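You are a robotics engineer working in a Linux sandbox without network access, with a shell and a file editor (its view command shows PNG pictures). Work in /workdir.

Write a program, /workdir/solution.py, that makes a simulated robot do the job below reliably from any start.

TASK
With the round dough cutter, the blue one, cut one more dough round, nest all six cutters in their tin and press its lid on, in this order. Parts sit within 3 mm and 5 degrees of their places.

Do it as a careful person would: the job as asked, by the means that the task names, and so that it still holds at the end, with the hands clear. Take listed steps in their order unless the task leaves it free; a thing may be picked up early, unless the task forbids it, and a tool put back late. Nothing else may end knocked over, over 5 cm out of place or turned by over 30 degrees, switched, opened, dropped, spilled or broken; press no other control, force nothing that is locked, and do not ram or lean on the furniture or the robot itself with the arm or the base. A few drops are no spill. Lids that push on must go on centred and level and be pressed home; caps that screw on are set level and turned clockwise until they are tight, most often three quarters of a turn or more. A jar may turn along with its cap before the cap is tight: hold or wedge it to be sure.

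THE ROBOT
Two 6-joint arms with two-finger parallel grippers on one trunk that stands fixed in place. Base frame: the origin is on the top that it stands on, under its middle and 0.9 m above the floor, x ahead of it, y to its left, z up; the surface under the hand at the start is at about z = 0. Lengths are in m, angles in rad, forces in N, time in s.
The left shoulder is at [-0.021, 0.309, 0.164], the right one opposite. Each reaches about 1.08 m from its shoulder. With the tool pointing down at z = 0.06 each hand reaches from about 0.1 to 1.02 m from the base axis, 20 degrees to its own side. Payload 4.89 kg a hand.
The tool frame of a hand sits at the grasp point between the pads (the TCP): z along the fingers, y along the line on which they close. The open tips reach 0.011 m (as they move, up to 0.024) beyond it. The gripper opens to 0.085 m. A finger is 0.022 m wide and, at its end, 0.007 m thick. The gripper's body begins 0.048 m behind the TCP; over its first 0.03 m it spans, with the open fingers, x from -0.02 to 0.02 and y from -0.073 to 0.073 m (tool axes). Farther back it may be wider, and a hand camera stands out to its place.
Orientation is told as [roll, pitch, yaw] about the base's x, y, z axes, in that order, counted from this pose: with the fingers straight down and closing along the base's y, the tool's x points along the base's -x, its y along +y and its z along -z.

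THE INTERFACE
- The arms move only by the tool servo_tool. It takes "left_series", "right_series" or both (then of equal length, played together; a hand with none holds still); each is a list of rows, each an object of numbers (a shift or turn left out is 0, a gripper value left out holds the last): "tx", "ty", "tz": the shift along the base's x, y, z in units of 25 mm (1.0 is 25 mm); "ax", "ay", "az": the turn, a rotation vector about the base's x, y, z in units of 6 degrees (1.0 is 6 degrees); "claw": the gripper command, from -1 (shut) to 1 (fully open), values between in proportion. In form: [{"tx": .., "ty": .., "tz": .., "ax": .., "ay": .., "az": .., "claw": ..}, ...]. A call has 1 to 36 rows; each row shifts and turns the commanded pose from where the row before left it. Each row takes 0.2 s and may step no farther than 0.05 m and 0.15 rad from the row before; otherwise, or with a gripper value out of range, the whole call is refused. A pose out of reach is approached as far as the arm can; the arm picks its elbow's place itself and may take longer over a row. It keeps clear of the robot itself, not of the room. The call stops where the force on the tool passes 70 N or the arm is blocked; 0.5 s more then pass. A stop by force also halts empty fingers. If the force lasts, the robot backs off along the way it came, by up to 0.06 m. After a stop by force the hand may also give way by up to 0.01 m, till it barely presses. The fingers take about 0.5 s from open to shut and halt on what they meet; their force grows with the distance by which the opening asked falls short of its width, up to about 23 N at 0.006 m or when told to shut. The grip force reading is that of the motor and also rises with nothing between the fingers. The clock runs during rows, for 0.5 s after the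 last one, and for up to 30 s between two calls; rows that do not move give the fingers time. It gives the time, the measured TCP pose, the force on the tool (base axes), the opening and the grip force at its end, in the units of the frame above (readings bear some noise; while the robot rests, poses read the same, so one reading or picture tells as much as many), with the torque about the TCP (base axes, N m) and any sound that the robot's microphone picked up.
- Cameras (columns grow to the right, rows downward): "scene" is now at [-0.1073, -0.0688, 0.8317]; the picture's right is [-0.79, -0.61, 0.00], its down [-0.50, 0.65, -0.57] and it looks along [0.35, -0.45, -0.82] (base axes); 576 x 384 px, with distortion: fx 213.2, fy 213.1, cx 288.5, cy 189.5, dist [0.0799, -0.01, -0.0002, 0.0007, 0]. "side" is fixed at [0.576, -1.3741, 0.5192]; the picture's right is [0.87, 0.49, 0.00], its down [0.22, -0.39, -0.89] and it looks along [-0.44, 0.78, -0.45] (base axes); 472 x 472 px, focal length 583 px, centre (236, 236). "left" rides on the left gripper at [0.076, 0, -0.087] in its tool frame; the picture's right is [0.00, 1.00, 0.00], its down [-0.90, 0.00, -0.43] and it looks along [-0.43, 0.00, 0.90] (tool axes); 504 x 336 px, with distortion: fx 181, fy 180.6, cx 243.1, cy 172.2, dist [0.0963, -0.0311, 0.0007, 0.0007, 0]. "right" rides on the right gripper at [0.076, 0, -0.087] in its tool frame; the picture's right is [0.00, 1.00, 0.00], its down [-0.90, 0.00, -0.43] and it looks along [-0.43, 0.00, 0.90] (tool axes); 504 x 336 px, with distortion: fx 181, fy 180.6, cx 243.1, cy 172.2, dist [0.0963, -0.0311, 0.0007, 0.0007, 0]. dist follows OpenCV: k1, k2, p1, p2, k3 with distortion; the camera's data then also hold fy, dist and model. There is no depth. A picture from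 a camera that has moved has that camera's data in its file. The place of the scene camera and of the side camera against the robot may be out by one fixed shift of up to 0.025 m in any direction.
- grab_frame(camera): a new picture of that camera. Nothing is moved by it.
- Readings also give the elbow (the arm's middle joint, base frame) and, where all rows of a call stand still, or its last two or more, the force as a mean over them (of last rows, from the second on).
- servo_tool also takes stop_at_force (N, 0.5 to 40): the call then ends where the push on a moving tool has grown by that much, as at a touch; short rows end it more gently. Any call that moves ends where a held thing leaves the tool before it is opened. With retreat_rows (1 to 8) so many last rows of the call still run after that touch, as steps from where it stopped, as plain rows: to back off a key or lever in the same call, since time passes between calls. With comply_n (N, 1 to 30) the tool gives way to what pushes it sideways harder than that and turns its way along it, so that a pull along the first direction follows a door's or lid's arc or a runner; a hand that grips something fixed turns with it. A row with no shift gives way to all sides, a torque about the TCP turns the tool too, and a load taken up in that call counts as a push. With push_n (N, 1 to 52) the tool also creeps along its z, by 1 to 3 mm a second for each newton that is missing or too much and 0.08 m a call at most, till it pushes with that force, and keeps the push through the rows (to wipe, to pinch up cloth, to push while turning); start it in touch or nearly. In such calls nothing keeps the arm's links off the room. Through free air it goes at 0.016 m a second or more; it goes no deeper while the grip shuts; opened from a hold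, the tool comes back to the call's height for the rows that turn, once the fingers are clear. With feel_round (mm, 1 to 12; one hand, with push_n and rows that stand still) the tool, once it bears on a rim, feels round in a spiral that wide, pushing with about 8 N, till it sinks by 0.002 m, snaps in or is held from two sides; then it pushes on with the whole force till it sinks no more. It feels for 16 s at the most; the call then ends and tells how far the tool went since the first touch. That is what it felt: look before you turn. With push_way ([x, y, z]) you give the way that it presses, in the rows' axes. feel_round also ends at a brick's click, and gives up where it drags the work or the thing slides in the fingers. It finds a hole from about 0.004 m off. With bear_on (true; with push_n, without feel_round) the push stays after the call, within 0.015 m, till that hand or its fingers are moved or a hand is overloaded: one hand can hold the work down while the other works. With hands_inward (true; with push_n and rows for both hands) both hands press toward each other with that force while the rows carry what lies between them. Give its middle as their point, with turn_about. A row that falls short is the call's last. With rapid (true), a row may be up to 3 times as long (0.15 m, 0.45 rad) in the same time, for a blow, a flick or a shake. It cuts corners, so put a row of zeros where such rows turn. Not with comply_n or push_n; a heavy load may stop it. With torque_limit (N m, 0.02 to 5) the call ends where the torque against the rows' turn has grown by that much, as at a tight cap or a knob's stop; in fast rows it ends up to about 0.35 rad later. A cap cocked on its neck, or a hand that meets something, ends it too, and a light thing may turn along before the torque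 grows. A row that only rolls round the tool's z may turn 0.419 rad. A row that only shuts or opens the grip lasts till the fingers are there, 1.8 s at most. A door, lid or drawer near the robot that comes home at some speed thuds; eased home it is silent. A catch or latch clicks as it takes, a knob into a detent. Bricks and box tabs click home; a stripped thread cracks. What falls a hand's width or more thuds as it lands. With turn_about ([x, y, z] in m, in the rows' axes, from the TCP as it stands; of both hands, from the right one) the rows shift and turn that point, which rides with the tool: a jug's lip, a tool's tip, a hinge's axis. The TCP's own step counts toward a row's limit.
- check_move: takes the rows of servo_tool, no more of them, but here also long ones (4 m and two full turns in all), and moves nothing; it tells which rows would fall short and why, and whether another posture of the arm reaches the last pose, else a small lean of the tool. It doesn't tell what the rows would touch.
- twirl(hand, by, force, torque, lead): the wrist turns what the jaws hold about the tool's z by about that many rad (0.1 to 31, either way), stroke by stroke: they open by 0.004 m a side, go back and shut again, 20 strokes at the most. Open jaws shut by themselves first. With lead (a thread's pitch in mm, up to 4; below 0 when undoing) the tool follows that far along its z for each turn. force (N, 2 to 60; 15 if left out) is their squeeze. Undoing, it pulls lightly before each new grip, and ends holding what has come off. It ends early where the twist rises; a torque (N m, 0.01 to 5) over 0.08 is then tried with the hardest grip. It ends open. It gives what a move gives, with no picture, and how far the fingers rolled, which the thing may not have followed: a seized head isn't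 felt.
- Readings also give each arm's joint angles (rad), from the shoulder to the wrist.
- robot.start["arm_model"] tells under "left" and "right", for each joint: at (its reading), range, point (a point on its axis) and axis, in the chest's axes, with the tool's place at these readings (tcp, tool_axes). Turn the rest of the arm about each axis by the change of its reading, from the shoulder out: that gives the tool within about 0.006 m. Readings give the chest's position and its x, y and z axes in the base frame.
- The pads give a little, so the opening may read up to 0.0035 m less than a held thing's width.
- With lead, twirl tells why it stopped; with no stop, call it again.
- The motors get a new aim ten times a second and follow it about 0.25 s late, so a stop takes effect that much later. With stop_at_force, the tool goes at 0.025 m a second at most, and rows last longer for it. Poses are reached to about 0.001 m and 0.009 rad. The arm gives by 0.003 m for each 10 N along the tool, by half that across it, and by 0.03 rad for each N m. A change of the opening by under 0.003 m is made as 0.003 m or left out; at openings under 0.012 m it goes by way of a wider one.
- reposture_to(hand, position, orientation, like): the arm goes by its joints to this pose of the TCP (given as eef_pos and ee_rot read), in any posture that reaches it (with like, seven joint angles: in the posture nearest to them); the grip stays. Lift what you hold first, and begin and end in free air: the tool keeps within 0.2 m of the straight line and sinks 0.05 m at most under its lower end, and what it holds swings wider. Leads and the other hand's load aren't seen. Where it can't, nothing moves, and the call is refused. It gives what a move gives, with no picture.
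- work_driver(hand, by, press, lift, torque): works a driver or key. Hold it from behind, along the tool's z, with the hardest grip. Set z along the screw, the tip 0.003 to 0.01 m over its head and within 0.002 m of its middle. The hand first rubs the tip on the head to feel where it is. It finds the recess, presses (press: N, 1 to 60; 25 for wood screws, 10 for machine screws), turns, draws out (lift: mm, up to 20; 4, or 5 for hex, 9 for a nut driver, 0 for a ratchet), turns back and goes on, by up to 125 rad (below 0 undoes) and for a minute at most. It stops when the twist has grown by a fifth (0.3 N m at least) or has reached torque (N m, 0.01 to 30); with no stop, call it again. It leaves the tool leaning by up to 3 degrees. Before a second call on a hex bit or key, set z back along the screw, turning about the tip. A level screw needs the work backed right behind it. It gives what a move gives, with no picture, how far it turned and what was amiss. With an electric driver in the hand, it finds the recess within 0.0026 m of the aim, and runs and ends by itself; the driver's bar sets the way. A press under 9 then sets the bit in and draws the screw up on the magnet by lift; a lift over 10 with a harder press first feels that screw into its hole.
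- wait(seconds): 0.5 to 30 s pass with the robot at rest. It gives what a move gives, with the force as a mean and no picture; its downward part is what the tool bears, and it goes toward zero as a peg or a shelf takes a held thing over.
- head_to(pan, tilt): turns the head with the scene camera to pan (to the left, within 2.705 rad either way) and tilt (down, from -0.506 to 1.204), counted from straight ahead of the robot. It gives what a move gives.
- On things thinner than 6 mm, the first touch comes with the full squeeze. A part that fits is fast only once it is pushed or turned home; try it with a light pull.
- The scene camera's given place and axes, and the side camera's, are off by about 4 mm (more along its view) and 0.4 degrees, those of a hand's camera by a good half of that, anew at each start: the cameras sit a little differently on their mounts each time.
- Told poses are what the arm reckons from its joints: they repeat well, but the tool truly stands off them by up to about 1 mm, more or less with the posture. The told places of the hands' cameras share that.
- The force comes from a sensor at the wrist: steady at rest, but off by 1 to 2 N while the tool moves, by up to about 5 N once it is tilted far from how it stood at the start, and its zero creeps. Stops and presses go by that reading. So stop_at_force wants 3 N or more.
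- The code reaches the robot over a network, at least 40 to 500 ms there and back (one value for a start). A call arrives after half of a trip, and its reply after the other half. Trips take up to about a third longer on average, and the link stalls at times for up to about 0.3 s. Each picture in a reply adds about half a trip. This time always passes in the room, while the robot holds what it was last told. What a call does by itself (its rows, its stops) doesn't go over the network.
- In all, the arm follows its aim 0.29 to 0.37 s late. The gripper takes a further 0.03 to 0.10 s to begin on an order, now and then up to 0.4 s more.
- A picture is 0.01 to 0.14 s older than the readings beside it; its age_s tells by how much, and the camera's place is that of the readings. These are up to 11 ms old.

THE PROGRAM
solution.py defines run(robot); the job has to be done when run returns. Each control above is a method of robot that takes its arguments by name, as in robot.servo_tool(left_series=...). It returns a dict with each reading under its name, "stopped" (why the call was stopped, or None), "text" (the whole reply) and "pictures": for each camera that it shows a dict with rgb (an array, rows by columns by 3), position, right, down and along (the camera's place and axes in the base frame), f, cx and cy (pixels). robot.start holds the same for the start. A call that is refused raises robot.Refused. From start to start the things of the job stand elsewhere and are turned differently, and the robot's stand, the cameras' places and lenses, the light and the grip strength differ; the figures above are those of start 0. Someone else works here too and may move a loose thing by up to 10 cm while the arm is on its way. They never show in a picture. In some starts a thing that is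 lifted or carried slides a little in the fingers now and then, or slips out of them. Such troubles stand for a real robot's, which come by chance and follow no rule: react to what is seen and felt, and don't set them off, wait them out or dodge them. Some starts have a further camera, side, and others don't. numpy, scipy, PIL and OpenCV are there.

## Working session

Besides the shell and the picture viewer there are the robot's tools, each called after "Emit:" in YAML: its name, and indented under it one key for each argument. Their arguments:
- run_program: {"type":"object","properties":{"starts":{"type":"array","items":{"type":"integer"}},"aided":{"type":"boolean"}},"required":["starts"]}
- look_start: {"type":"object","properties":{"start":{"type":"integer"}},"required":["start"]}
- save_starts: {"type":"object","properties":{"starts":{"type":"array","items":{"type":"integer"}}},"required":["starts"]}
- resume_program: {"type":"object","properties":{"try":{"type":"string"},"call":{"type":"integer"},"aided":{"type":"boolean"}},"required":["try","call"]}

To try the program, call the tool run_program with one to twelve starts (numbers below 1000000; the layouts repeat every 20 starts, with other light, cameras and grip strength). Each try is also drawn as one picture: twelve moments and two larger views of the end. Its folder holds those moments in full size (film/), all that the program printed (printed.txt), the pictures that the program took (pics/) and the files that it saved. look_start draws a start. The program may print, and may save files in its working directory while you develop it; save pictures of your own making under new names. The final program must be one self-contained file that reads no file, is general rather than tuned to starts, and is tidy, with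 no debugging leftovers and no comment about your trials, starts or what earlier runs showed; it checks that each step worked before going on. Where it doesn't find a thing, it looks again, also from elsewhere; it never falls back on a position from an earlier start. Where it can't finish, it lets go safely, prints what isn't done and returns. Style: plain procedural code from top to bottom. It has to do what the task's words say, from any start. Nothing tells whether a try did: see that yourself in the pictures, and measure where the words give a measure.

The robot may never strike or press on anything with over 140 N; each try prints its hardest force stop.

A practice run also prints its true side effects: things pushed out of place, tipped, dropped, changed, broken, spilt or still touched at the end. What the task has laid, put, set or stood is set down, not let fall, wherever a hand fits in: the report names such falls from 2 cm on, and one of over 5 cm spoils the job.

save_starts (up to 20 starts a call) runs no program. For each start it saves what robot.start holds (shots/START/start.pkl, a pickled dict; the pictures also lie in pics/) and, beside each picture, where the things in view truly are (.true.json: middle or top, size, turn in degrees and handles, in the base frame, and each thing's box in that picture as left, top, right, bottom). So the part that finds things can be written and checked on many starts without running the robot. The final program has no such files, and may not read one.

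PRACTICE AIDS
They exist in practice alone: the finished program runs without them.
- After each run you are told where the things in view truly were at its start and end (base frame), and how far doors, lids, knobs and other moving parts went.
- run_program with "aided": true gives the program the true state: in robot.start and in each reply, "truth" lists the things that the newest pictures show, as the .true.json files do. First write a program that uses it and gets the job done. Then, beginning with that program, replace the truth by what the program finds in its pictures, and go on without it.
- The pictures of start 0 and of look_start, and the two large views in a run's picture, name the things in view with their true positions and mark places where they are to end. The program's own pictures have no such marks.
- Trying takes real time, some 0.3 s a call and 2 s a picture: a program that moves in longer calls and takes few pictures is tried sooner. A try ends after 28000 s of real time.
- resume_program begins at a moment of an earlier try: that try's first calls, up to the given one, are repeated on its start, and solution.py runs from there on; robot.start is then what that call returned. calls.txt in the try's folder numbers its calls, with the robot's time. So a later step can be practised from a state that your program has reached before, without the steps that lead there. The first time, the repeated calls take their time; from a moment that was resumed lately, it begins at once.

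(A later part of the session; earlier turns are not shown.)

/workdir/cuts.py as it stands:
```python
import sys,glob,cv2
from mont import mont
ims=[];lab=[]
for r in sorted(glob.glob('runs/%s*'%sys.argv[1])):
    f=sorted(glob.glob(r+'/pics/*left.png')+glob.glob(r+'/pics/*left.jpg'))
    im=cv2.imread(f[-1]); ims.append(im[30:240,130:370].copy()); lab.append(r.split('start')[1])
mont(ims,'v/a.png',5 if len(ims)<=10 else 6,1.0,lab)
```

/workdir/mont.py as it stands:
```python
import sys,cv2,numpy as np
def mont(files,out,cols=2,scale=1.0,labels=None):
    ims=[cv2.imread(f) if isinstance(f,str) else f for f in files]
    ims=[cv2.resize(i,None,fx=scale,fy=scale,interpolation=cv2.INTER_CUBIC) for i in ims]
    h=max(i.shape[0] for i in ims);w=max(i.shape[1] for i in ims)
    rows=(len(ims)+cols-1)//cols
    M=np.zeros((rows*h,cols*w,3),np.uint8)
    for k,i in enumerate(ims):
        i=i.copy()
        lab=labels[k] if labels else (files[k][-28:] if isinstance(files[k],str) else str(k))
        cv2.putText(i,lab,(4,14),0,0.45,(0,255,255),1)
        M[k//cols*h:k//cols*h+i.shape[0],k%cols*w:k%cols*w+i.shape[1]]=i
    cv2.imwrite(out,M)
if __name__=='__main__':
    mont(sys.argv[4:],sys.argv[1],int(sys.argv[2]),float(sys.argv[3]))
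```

Emit:
run_program:
  starts: [500,501,502,503,504,505,506,507,508,509]

```text
start 500: the program ran to its end; ended at 378 s after 204 calls; force stops 0; side effects: none; picture: runs/071_start500/film.png
truly, at the start (base frame, m): round dough cutter middle [0.302, -0.232, 0.025], turned -83.0 degrees; dough sheet middle [0.389, -0.266, 0.004]; cutter tin middle [0.181, -0.687, 0.022], turned -93.0 degrees; giant dough cutter middle [0.03, -0.761, 0.017], turned 172.0 degrees; wide dough cutter middle [0.162, -0.815, 0.017], turned -90.0 degrees; large dough cutter middle [0.213, -0.921, 0.017], turned 175.0 degrees; small dough cutter middle [0.324, -0.638, 0.017], turned -102.0 degrees; tiny dough cutter middle [0.306, -0.715, 0.017], turned -78.0 degrees; cutter tin lid middle [0.059, -0.973, 0.019], turned 19.0 degrees; serving plate middle [0.45, -0.83, 0.01], turned -90.0 degrees; mug middle [0.51, -0.985, 0.048], turned -150.0 degrees; silicone baking mat middle [0.45, -0.25, 0.0], its own corners [[0.199, 0.1, 0.0], [0.198, -0.6, 0.0], [0.701, -0.6, 0.0], [0.702, 0.1, 0.0]], 99% lying open; rolling pin middle [0.43, 0.19, 0.028], turned 2.0 degrees; kitchen scale middle [0.32, -1.07, 0.009], turned -90.0 degrees; measuring jug middle [0.64, -0.815, 0.073], turned -120.0 degrees; kettle lid middle [0.715, -1.017, 0.215], turned to -0.0 degrees (shut 0.0, open 82.0)
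truly, at the end (base frame, m): round dough cutter middle [0.18, -0.689, 0.021], turned -163.0 degrees; dough sheet middle [0.389, -0.266, 0.005]; cutter tin middle [0.182, -0.689, 0.022], turned -93.0 degrees; giant dough cutter middle [0.182, -0.688, 0.021], turned -159.0 degrees; wide dough cutter middle [0.181, -0.689, 0.021], turned -50.0 degrees; large dough cutter middle [0.182, -0.688, 0.021], turned -178.0 degrees; small dough cutter middle [0.181, -0.689, 0.021], turned -128.0 degrees; tiny dough cutter middle [0.181, -0.689, 0.021], turned -93.0 degrees; cutter tin lid middle [0.182, -0.689, 0.053], turned 49.0 degrees; rolling pin middle [0.43, 0.19, 0.028], turned 2.0 degrees; serving plate middle [0.45, -0.83, 0.01], turned -90.0 degrees; dough round middle [0.284, -0.364, 0.005]; dough scrap middle [0.252, -0.345, 0.004]; dough round middle [0.274, -0.304, 0.006]; kitchen scale middle [0.32, -1.07, 0.009], turned -90.0 degrees
truly, parts that move: kettle lid turns from 0 (shut) to 82 (open) degrees: -0 at the start, -0 to -0 on the way, -0 at the end; kitchen scale tare button slides from 0 (shut) to 2 (open) mm: -0 at the start, -0 to -0 on the way, -0 at the end; pan cupboard door turns from 0 (shut) to 108 (open) degrees: 0 at the start, 0 to 0 on the way, 0 at the end
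Done: a round is cut, the six cutters are nested and the lid is on.

start 501: the program ran to its end; ended at 243 s after 172 calls; force stops 0; side effects: none; picture: runs/071_start501/film.png
truly, at the start (base frame, m): round dough cutter middle [0.301, -0.232, 0.025], turned -94.0 degrees; dough sheet middle [0.389, -0.266, 0.004]; cutter tin middle [0.182, -0.681, 0.022], turned -94.0 degrees; giant dough cutter middle [0.025, -0.779, 0.017], turned 158.0 degrees; wide dough cutter middle [0.162, -0.815, 0.017], turned -90.0 degrees; large dough cutter middle [0.277, -0.885, 0.017], turned -29.0 degrees; small dough cutter middle [0.298, -0.722, 0.017], turned -145.0 degrees; tiny dough cutter middle [0.348, -0.653, 0.017], turned 91.0 degrees; cutter tin lid middle [0.055, -0.974, 0.019], turned 114.0 degrees; silicone baking mat middle [0.45, -0.25, 0.0], its own corners [[0.199, 0.1, 0.0], [0.198, -0.6, 0.0], [0.701, -0.6, 0.0], [0.702, 0.1, 0.0]], 99% lying open; serving plate middle [0.45, -0.83, 0.01], turned -90.0 degrees; mug middle [0.51, -0.985, 0.048], turned -150.0 degrees; rolling pin middle [0.43, 0.19, 0.028], turned 2.0 degrees; kitchen scale middle [0.32, -1.07, 0.009], turned -90.0 degrees; dough round middle [0.274, -0.304, 0.006]; kitchen scale tare button middle [0.234, -1.125, 0.019], slid to -0.0 (shut 0.0, open 0.002)
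truly, at the end (base frame, m): round dough cutter middle [0.183, -0.683, 0.021], turned -171.0 degrees; dough sheet middle [0.389, -0.266, 0.005]; cutter tin middle [0.182, -0.682, 0.022], turned -94.0 degrees; giant dough cutter middle [0.184, -0.682, 0.021], turned -171.0 degrees; wide dough cutter middle [0.183, -0.683, 0.021], turned -81.0 degrees; large dough cutter middle [0.181, -0.683, 0.021], turned -28.0 degrees; small dough cutter middle [0.183, -0.682, 0.021], turned -159.0 degrees; tiny dough cutter middle [0.182, -0.683, 0.021], turned 65.0 degrees; cutter tin lid middle [0.182, -0.682, 0.053], turned 140.0 degrees; rolling pin middle [0.43, 0.19, 0.028], turned 2.0 degrees; serving plate middle [0.45, -0.83, 0.01], turned -90.0 degrees; dough round middle [0.284, -0.364, 0.005]; dough scrap middle [0.253, -0.345, 0.004]; dough round middle [0.274, -0.304, 0.006]; artificial mandarin plant middle [0.568, -0.518, 0.119], turned -40.0 degrees
truly, parts that move: kitchen scale tare button slides from 0 (shut) to 2 (open) mm: -0 at the start, -0 to -0 on the way, -0 at the end; pan cupboard door turns from 0 (shut) to 108 (open) degrees: 0 at the start, 0 to 0 on the way, 0 at the end
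Done: a round is cut, the six cutters are nested and the lid is on.

start 502: the program ran to its end; ended at 337 s after 220 calls; force stops 0; side effects: none; picture: runs/071_start502/film.png
truly, at the start (base frame, m): round dough cutter middle [0.217, -0.413, 0.018], turned -105.0 degrees; dough sheet middle [0.389, -0.166, 0.004]; cutter tin middle [0.183, -0.588, 0.022], turned -92.0 degrees; giant dough cutter middle [0.012, -0.66, 0.017], turned 120.0 degrees; wide dough cutter middle [0.162, -0.715, 0.017], turned -90.0 degrees; large dough cutter middle [0.269, -0.775, 0.017], turned -21.0 degrees; small dough cutter middle [0.307, -0.64, 0.017], turned -106.0 degrees; tiny dough cutter middle [0.352, -0.55, 0.017], turned 74.0 degrees; cutter tin lid middle [0.056, -0.883, 0.019], turned -126.0 degrees; silicone baking mat middle [0.45, -0.15, 0.0], its own corners [[0.199, 0.2, 0.0], [0.198, -0.5, 0.0], [0.701, -0.5, 0.0], [0.702, 0.2, 0.0]], 99% lying open; kitchen scale tare button middle [0.234, -1.025, 0.019], slid to -0.0 (shut 0.0, open 0.002); dough round middle [0.274, -0.204, 0.006]; kitchen scale middle [0.32, -0.97, 0.009], turned -90.0 degrees; dough round middle [0.284, -0.264, 0.005]; dough scrap middle [0.252, -0.245, 0.004]; rolling pin middle [0.43, 0.29, 0.028], turned 2.0 degrees
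truly, at the end (base frame, m): round dough cutter middle [0.184, -0.588, 0.021], turned -22.0 degrees; dough sheet middle [0.389, -0.166, 0.005]; cutter tin middle [0.183, -0.588, 0.022], turned -92.0 degrees; giant dough cutter middle [0.182, -0.587, 0.021], turned -164.0 degrees; wide dough cutter middle [0.182, -0.588, 0.021], turned -73.0 degrees; large dough cutter middle [0.182, -0.588, 0.021], turned 74.0 degrees; small dough cutter middle [0.183, -0.588, 0.021], turned -29.0 degrees; tiny dough cutter middle [0.182, -0.586, 0.021], turned 134.0 degrees; cutter tin lid middle [0.183, -0.588, 0.053], turned 1.0 degrees; serving plate middle [0.45, -0.73, 0.01], turned -90.0 degrees; rolling pin middle [0.43, 0.29, 0.028], turned 2.0 degrees; silicone baking mat middle [0.45, -0.15, 0.0], its own corners [[0.199, 0.2, 0.0], [0.198, -0.5, 0.0], [0.701, -0.5, 0.0], [0.701, 0.2, 0.0]], 99% lying open; dough round middle [0.284, -0.264, 0.005]; dough scrap middle [0.252, -0.245, 0.004]; dough round middle [0.274, -0.204, 0.006]; kitchen scale middle [0.32, -0.97, 0.009], turned -90.0 degrees
truly, parts that move: kitchen scale tare button slides from 0 (shut) to 2 (open) mm: -0 at the start, -0 to -0 on the way, -0 at the end; pan cupboard door turns from 0 (shut) to 108 (open) degrees: 0 at the start, 0 to 0 on the way, 0 at the end
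Done: a round is cut, the six cutters are nested and the lid is on.

start 503: the program ran to its end; ended at 320 s after 214 calls; force stops 0; side effects: none; picture: runs/071_start503/film.png
truly, at the start (base frame, m): round dough cutter middle [0.302, -0.232, 0.025], turned -83.0 degrees; dough sheet middle [0.389, -0.266, 0.004]; cutter tin middle [0.191, -0.674, 0.022], turned -88.0 degrees; giant dough cutter middle [0.018, -0.818, 0.017], turned -157.0 degrees; wide dough cutter middle [0.162, -0.815, 0.017], turned -90.0 degrees; large dough cutter middle [0.272, -0.88, 0.017], turned -21.0 degrees; small dough cutter middle [0.306, -0.767, 0.017], turned -170.0 degrees; tiny dough cutter middle [0.326, -0.686, 0.017], turned -166.0 degrees; cutter tin lid middle [0.039, -1.018, 0.019], turned 4.0 degrees; mug middle [0.51, -0.985, 0.048], turned -150.0 degrees; serving plate middle [0.45, -0.83, 0.01], turned -90.0 degrees; rolling pin middle [0.43, 0.19, 0.028], turned 2.0 degrees; kitchen scale middle [0.32, -1.07, 0.009], turned -90.0 degrees; oil dish middle [0.79, 0.04, 0.023], turned -90.0 degrees; bag of flour middle [0.82, 0.19, 0.094], turned -85.0 degrees; kettle lid middle [0.715, -1.017, 0.215], turned to -0.0 degrees (shut 0.0, open 82.0)
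truly, at the end (base frame, m): round dough cutter middle [0.19, -0.675, 0.021], turned -160.0 degrees; dough sheet middle [0.389, -0.266, 0.005]; cutter tin middle [0.191, -0.675, 0.022], turned -88.0 degrees; giant dough cutter middle [0.191, -0.675, 0.021], turned -88.0 degrees; wide dough cutter middle [0.19, -0.675, 0.021], turned -76.0 degrees; large dough cutter middle [0.191, -0.674, 0.021], turned -18.0 degrees; small dough cutter middle [0.191, -0.675, 0.021], turned -177.0 degrees; tiny dough cutter middle [0.19, -0.674, 0.021], turned 176.0 degrees; cutter tin lid middle [0.191, -0.675, 0.053], turned 31.0 degrees; rolling pin middle [0.43, 0.19, 0.028], turned 2.0 degrees; serving plate middle [0.45, -0.83, 0.01], turned -90.0 degrees; dough round middle [0.284, -0.364, 0.005]; dough scrap middle [0.252, -0.345, 0.004]; dough round middle [0.274, -0.304, 0.006]; artificial mandarin plant middle [0.568, -0.518, 0.119], turned -40.0 degrees
truly, parts that move: kettle lid turns from 0 (shut) to 82 (open) degrees: -0 at the start, -0 to -0 on the way, -0 at the end; kitchen scale tare button slides from 0 (shut) to 2 (open) mm: -0 at the start, -0 to -0 on the way, -0 at the end; pan cupboard door turns from 0 (shut) to 108 (open) degrees: 0 at the start, 0 to 0 on the way, 0 at the end
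A thing slipped out of the right hand.
A thing slipped out of the right hand.
Done: a round is cut, the six cutters are nested and the lid is on.

start 504: the program ran to its end; ended at 329 s after 205 calls; force stops 0; side effects: none; picture: runs/071_start504/film.png
truly, at the start (base frame, m): round dough cutter middle [0.216, -0.194, 0.018], turned 94.0 degrees; dough sheet middle [0.389, -0.266, 0.004]; cutter tin middle [0.185, -0.669, 0.022], turned -91.0 degrees; giant dough cutter middle [-0.029, -0.695, 0.017], turned 175.0 degrees; wide dough cutter middle [0.162, -0.815, 0.017], turned -90.0 degrees; large dough cutter middle [0.275, -0.875, 0.017], turned -33.0 degrees; small dough cutter middle [0.3, -0.771, 0.017], turned -51.0 degrees; tiny dough cutter middle [0.335, -0.691, 0.017], turned 141.0 degrees; cutter tin lid middle [0.011, -0.942, 0.019], turned 80.0 degrees; serving plate middle [0.45, -0.83, 0.01], turned -90.0 degrees; mug middle [0.51, -0.985, 0.048], turned -150.0 degrees; kitchen scale middle [0.32, -1.07, 0.009], turned -90.0 degrees; rolling pin middle [0.43, 0.19, 0.028], turned 2.0 degrees; kitchen scale tare button middle [0.234, -1.125, 0.019], slid to -0.0 (shut 0.0, open 0.002); measuring jug middle [0.64, -0.815, 0.073], turned -120.0 degrees; silicone baking mat middle [0.45, -0.25, 0.0], its own corners [[0.199, 0.1, 0.0], [0.198, -0.6, 0.0], [0.701, -0.6, 0.0], [0.702, 0.1, 0.0]], 99% lying open
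truly, at the end (base frame, m): round dough cutter middle [0.183, -0.671, 0.021], turned 37.0 degrees; dough sheet middle [0.39, -0.266, 0.005]; cutter tin middle [0.184, -0.67, 0.022], turned -91.0 degrees; giant dough cutter middle [0.185, -0.671, 0.021], turned -140.0 degrees; wide dough cutter middle [0.184, -0.671, 0.021], turned -77.0 degrees; large dough cutter middle [0.185, -0.67, 0.021], turned -31.0 degrees; small dough cutter middle [0.185, -0.67, 0.021], turned -58.0 degrees; tiny dough cutter middle [0.185, -0.67, 0.021], turned 122.0 degrees; cutter tin lid middle [0.184, -0.67, 0.053], turned 112.0 degrees; rolling pin middle [0.43, 0.19, 0.028], turned 2.0 degrees; serving plate middle [0.45, -0.83, 0.01], turned -90.0 degrees; dough round middle [0.284, -0.364, 0.005]; dough scrap middle [0.252, -0.345, 0.004]; dough round middle [0.274, -0.304, 0.006]; artificial mandarin plant middle [0.568, -0.518, 0.119], turned -40.0 degrees
truly, parts that move: kitchen scale tare button slides from 0 (shut) to 2 (open) mm: -0 at the start, -0 to -0 on the way, -0 at the end; pan cupboard door turns from 0 (shut) to 108 (open) degrees: 0 at the start, 0 to 0 on the way, 0 at the end
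Done: a round is cut, the six cutters are nested and the lid is on.

start 505: the program ran to its end; ended at 331 s after 206 calls; force stops 0; side effects: none; picture: runs/071_start505/film.png
truly, at the start (base frame, m): round dough cutter middle [0.309, -0.228, 0.025], turned -88.0 degrees; dough sheet middle [0.389, -0.266, 0.004]; cutter tin middle [0.188, -0.675, 0.022], turned -90.0 degrees; giant dough cutter middle [0.023, -0.631, 0.017], turned 42.0 degrees; wide dough cutter middle [0.162, -0.815, 0.017], turned -90.0 degrees; large dough cutter middle [0.281, -0.879, 0.017], turned -28.0 degrees; small dough cutter middle [0.296, -0.767, 0.017], turned -60.0 degrees; tiny dough cutter middle [0.307, -0.691, 0.017], turned -80.0 degrees; cutter tin lid middle [0.079, -0.982, 0.019], turned 176.0 degrees; serving plate middle [0.45, -0.83, 0.01], turned -90.0 degrees; mug middle [0.51, -0.985, 0.048], turned -150.0 degrees; kitchen scale middle [0.32, -1.07, 0.009], turned -90.0 degrees; kitchen scale tare button middle [0.234, -1.125, 0.019], slid to -0.0 (shut 0.0, open 0.002); measuring jug middle [0.64, -0.815, 0.073], turned -120.0 degrees; rolling pin middle [0.43, 0.19, 0.028], turned 2.0 degrees; kettle switch middle [0.606, -1.032, 0.038], turned to -0.0 degrees (shut 0.0, open 14.0)
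truly, at the end (base frame, m): round dough cutter middle [0.188, -0.677, 0.021], turned -154.0 degrees; dough sheet middle [0.389, -0.265, 0.005]; cutter tin middle [0.188, -0.676, 0.022], turned -90.0 degrees; giant dough cutter middle [0.188, -0.676, 0.021], turned 42.0 degrees; wide dough cutter middle [0.188, -0.677, 0.021], turned -78.0 degrees; large dough cutter middle [0.188, -0.676, 0.021], turned -26.0 degrees; small dough cutter middle [0.188, -0.676, 0.021], turned -69.0 degrees; tiny dough cutter middle [0.187, -0.676, 0.021], turned -95.0 degrees; cutter tin lid middle [0.188, -0.676, 0.053], turned -160.0 degrees; rolling pin middle [0.43, 0.19, 0.028], turned 2.0 degrees; serving plate middle [0.45, -0.83, 0.01], turned -90.0 degrees; dough round middle [0.284, -0.364, 0.005]; dough scrap middle [0.252, -0.345, 0.004]; dough round middle [0.274, -0.304, 0.006]; artificial mandarin plant middle [0.568, -0.518, 0.119], turned -40.0 degrees
truly, parts that move: kitchen scale tare button slides from 0 (shut) to 2 (open) mm: -0 at the start, -0 to -0 on the way, -0 at the end; kettle switch turns from 0 (shut) to 14 (open) degrees: -0 at the start, -0 to -0 on the way, -0 at the end
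A thing slipped out of the right hand.
Done: a round is cut, the six cutters are nested and the lid is on.

start 506: the program ran to its end; ended at 339 s after 189 calls; force stops 0; side effects: none; picture: runs/071_start506/film.png
truly, at the start (base frame, m): round dough cutter middle [0.305, -0.232, 0.025], turned -86.0 degrees; dough sheet middle [0.389, -0.266, 0.004]; cutter tin middle [0.182, -0.681, 0.022], turned -85.0 degrees; giant dough cutter middle [0.0, -0.649, 0.017], turned 166.0 degrees; wide dough cutter middle [0.162, -0.815, 0.017], turned -90.0 degrees; large dough cutter middle [0.27, -0.883, 0.017], turned -53.0 degrees; small dough cutter middle [0.289, -0.752, 0.017], turned -69.0 degrees; tiny dough cutter middle [0.346, -0.671, 0.017], turned -31.0 degrees; cutter tin lid middle [0.076, -0.951, 0.019], turned 98.0 degrees; silicone baking mat middle [0.45, -0.25, 0.0], its own corners [[0.199, 0.1, 0.0], [0.198, -0.6, 0.0], [0.701, -0.6, 0.0], [0.702, 0.1, 0.0]], 99% lying open; rolling pin middle [0.43, 0.19, 0.028], turned 2.0 degrees; serving plate middle [0.45, -0.83, 0.01], turned -90.0 degrees; mug middle [0.51, -0.985, 0.048], turned -150.0 degrees; kitchen scale middle [0.32, -1.07, 0.009], turned -90.0 degrees; dough round middle [0.274, -0.304, 0.006]; kettle lid middle [0.715, -1.017, 0.215], turned to -0.0 degrees (shut 0.0, open 82.0)
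truly, at the end (base frame, m): round dough cutter middle [0.183, -0.681, 0.021], turned -163.0 degrees; dough sheet middle [0.389, -0.266, 0.005]; cutter tin middle [0.182, -0.682, 0.022], turned -85.0 degrees; giant dough cutter middle [0.183, -0.682, 0.021], turned -155.0 degrees; wide dough cutter middle [0.182, -0.682, 0.021], turned -80.0 degrees; large dough cutter middle [0.182, -0.683, 0.021], turned -52.0 degrees; small dough cutter middle [0.182, -0.682, 0.021], turned -78.0 degrees; tiny dough cutter middle [0.182, -0.682, 0.021], turned -55.0 degrees; cutter tin lid middle [0.182, -0.682, 0.053], turned 121.0 degrees; rolling pin middle [0.43, 0.19, 0.028], turned 2.0 degrees; serving plate middle [0.45, -0.83, 0.01], turned -90.0 degrees; dough round middle [0.284, -0.364, 0.005]; dough scrap middle [0.252, -0.345, 0.004]; dough round middle [0.274, -0.304, 0.006]; artificial mandarin plant middle [0.568, -0.518, 0.119], turned -40.0 degrees
truly, parts that move: kettle lid turns from 0 (shut) to 82 (open) degrees: -0 at the start, -0 to -0 on the way, -0 at the end; kitchen scale tare button slides from 0 (shut) to 2 (open) mm: -0 at the start, -0 to -0 on the way, -0 at the end
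Done: a round is cut, the six cutters are nested and the lid is on.

start 507: the program ran to its end; ended at 323 s after 222 calls; force stops 0; side effects: none; picture: runs/071_start507/film.png
truly, at the start (base frame, m): round dough cutter middle [0.302, -0.232, 0.025], turned -83.0 degrees; dough sheet middle [0.389, -0.266, 0.004]; cutter tin middle [0.188, -0.675, 0.022], turned -90.0 degrees; giant dough cutter middle [0.005, -0.733, 0.017], turned 117.0 degrees; wide dough cutter middle [0.162, -0.815, 0.017], turned -90.0 degrees; large dough cutter middle [0.284, -0.851, 0.017], turned 1.0 degrees; small dough cutter middle [0.29, -0.757, 0.017], turned -69.0 degrees; tiny dough cutter middle [0.369, -0.684, 0.017], turned 156.0 degrees; cutter tin lid middle [0.055, -1.062, 0.019], turned -73.0 degrees; serving plate middle [0.45, -0.83, 0.01], turned -90.0 degrees; mug middle [0.51, -0.985, 0.048], turned -150.0 degrees; kitchen scale middle [0.32, -1.07, 0.009], turned -90.0 degrees; kitchen scale tare button middle [0.234, -1.125, 0.019], slid to -0.0 (shut 0.0, open 0.002); measuring jug middle [0.64, -0.815, 0.073], turned -120.0 degrees; kettle switch middle [0.606, -1.032, 0.038], turned to -0.0 degrees (shut 0.0, open 14.0); sponge middle [0.515, -1.12, 0.016]
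truly, at the end (base frame, m): round dough cutter middle [0.189, -0.677, 0.021], turned -166.0 degrees; dough sheet middle [0.389, -0.266, 0.005]; cutter tin middle [0.188, -0.677, 0.022], turned -90.0 degrees; giant dough cutter middle [0.189, -0.677, 0.021], turned 119.0 degrees; wide dough cutter middle [0.188, -0.677, 0.021], turned -71.0 degrees; large dough cutter middle [0.188, -0.676, 0.021], turned 1.0 degrees; small dough cutter middle [0.188, -0.677, 0.021], turned -77.0 degrees; tiny dough cutter middle [0.189, -0.676, 0.021], turned 133.0 degrees; cutter tin lid middle [0.188, -0.677, 0.053], turned -46.0 degrees; rolling pin middle [0.43, 0.19, 0.028], turned 2.0 degrees; serving plate middle [0.45, -0.83, 0.01], turned -90.0 degrees; dough round middle [0.284, -0.364, 0.005]; dough scrap middle [0.252, -0.345, 0.004]; dough round middle [0.274, -0.304, 0.006]; artificial mandarin plant middle [0.569, -0.517, 0.119], turned -40.0 degrees
truly, parts that move: kitchen scale tare button slides from 0 (shut) to 2 (open) mm: -0 at the start, -0 to -0 on the way, -0 at the end; kettle switch turns from 0 (shut) to 14 (open) degrees: -0 at the start, -0 to -0 on the way, -0 at the end
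A thing slipped out of the right hand.
Done: a round is cut, the six cutters are nested and the lid is on.

start 508: the program ran to its end; ended at 299 s after 189 calls; force stops 0; side effects: none; picture: runs/071_start508/film.png
truly, at the start (base frame, m): round dough cutter middle [0.302, -0.232, 0.025], turned -83.0 degrees; dough sheet middle [0.389, -0.266, 0.004]; cutter tin middle [0.188, -0.675, 0.022], turned -90.0 degrees; giant dough cutter middle [-0.005, -0.731, 0.017], turned -75.0 degrees; wide dough cutter middle [0.16, -0.811, 0.017], turned -83.0 degrees; large dough cutter middle [0.222, -0.923, 0.017], turned -174.0 degrees; small dough cutter middle [0.291, -0.709, 0.017], turned -91.0 degrees; tiny dough cutter middle [0.355, -0.643, 0.017], turned 70.0 degrees; cutter tin lid middle [0.093, -1.065, 0.019], turned -14.0 degrees; rolling pin middle [0.43, 0.19, 0.028], turned 2.0 degrees; serving plate middle [0.45, -0.83, 0.01], turned -90.0 degrees; mug middle [0.51, -0.985, 0.048], turned -150.0 degrees; kitchen scale middle [0.32, -1.07, 0.009], turned -90.0 degrees; silicone baking mat middle [0.45, -0.25, 0.0], its own corners [[0.199, 0.1, 0.0], [0.198, -0.6, 0.0], [0.701, -0.6, 0.0], [0.702, 0.1, 0.0]], 99% lying open; kitchen scale tare button middle [0.234, -1.125, 0.019], slid to -0.0 (shut 0.0, open 0.002); measuring jug middle [0.64, -0.815, 0.073], turned -120.0 degrees
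truly, at the end (base frame, m): round dough cutter middle [0.187, -0.677, 0.021], turned -160.0 degrees; dough sheet middle [0.389, -0.266, 0.005]; cutter tin middle [0.188, -0.676, 0.022], turned -90.0 degrees; giant dough cutter middle [0.187, -0.676, 0.021], turned -36.0 degrees; wide dough cutter middle [0.187, -0.676, 0.021], turned -71.0 degrees; large dough cutter middle [0.188, -0.676, 0.021], turned -165.0 degrees; small dough cutter middle [0.189, -0.675, 0.021], turned -72.0 degrees; tiny dough cutter middle [0.187, -0.676, 0.021], turned 44.0 degrees; cutter tin lid middle [0.188, -0.676, 0.053], turned 10.0 degrees; rolling pin middle [0.43, 0.19, 0.028], turned 2.0 degrees; serving plate middle [0.45, -0.83, 0.01], turned -90.0 degrees; dough round middle [0.284, -0.364, 0.005]; dough scrap middle [0.252, -0.345, 0.004]; dough round middle [0.274, -0.304, 0.006]; artificial mandarin plant middle [0.568, -0.518, 0.119], turned -40.0 degrees
truly, parts that move: kitchen scale tare button slides from 0 (shut) to 2 (open) mm: -0 at the start, -0 to -0 on the way, -0 at the end
Done: a round is cut, the six cutters are nested and the lid is on.

start 509: the program ran to its end; ended at 327 s after 229 calls; force stops 0; side effects: none; picture: runs/071_start509/film.png
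truly, at the start (base frame, m): round dough cutter middle [0.302, -0.282, 0.025], turned -83.0 degrees; dough sheet middle [0.389, -0.316, 0.004]; cutter tin middle [0.195, -0.728, 0.022], turned -86.0 degrees; giant dough cutter middle [0.019, -0.676, 0.017], turned -68.0 degrees; wide dough cutter middle [0.166, -0.878, 0.017], turned -89.0 degrees; large dough cutter middle [0.285, -0.962, 0.017], turned -12.0 degrees; small dough cutter middle [0.282, -0.842, 0.017], turned 6.0 degrees; tiny dough cutter middle [0.298, -0.68, 0.017], turned -103.0 degrees; cutter tin lid middle [0.08, -1.066, 0.019], turned 95.0 degrees; rolling pin middle [0.43, 0.14, 0.028], turned 2.0 degrees; serving plate middle [0.45, -0.88, 0.01], turned -90.0 degrees; mug middle [0.51, -1.035, 0.048], turned -150.0 degrees; kitchen scale middle [0.32, -1.12, 0.009], turned -90.0 degrees; silicone baking mat middle [0.45, -0.3, 0.0], its own corners [[0.199, 0.05, 0.0], [0.198, -0.65, 0.0], [0.701, -0.65, 0.0], [0.702, 0.05, 0.0]], 99% lying open; measuring jug middle [0.64, -0.865, 0.073], turned -120.0 degrees; oil dish middle [0.79, -0.01, 0.023], turned -90.0 degrees
truly, at the end (base frame, m): round dough cutter middle [0.194, -0.729, 0.021], turned -160.0 degrees; dough sheet middle [0.389, -0.316, 0.005]; cutter tin middle [0.196, -0.729, 0.022], turned -85.0 degrees; giant dough cutter middle [0.196, -0.729, 0.021], turned -61.0 degrees; wide dough cutter middle [0.195, -0.729, 0.021], turned -77.0 degrees; large dough cutter middle [0.195, -0.729, 0.021], turned -11.0 degrees; small dough cutter middle [0.196, -0.729, 0.021], turned 2.0 degrees; tiny dough cutter middle [0.196, -0.728, 0.021], turned -121.0 degrees; cutter tin lid middle [0.196, -0.729, 0.053], turned 118.0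 degrees; rolling pin middle [0.43, 0.14, 0.028], turned 2.0 degrees; serving plate middle [0.45, -0.88, 0.01], turned -90.0 degrees; dough round middle [0.284, -0.414, 0.005]; dough scrap middle [0.252, -0.395, 0.004]; dough round middle [0.274, -0.354, 0.006]; artificial mandarin plant middle [0.568, -0.568, 0.119], turned -40.0 degrees
truly, parts that move: kitchen scale tare button slides from 0 (shut) to 2 (open) mm: -0 at the start, -0 to -0 on the way, -0 at the end
Done: a round is cut, the six cutters are nested and the lid is on.
```

```bash
cd /workdir; python3 cuts.py 071
```

```text
(no output)
```

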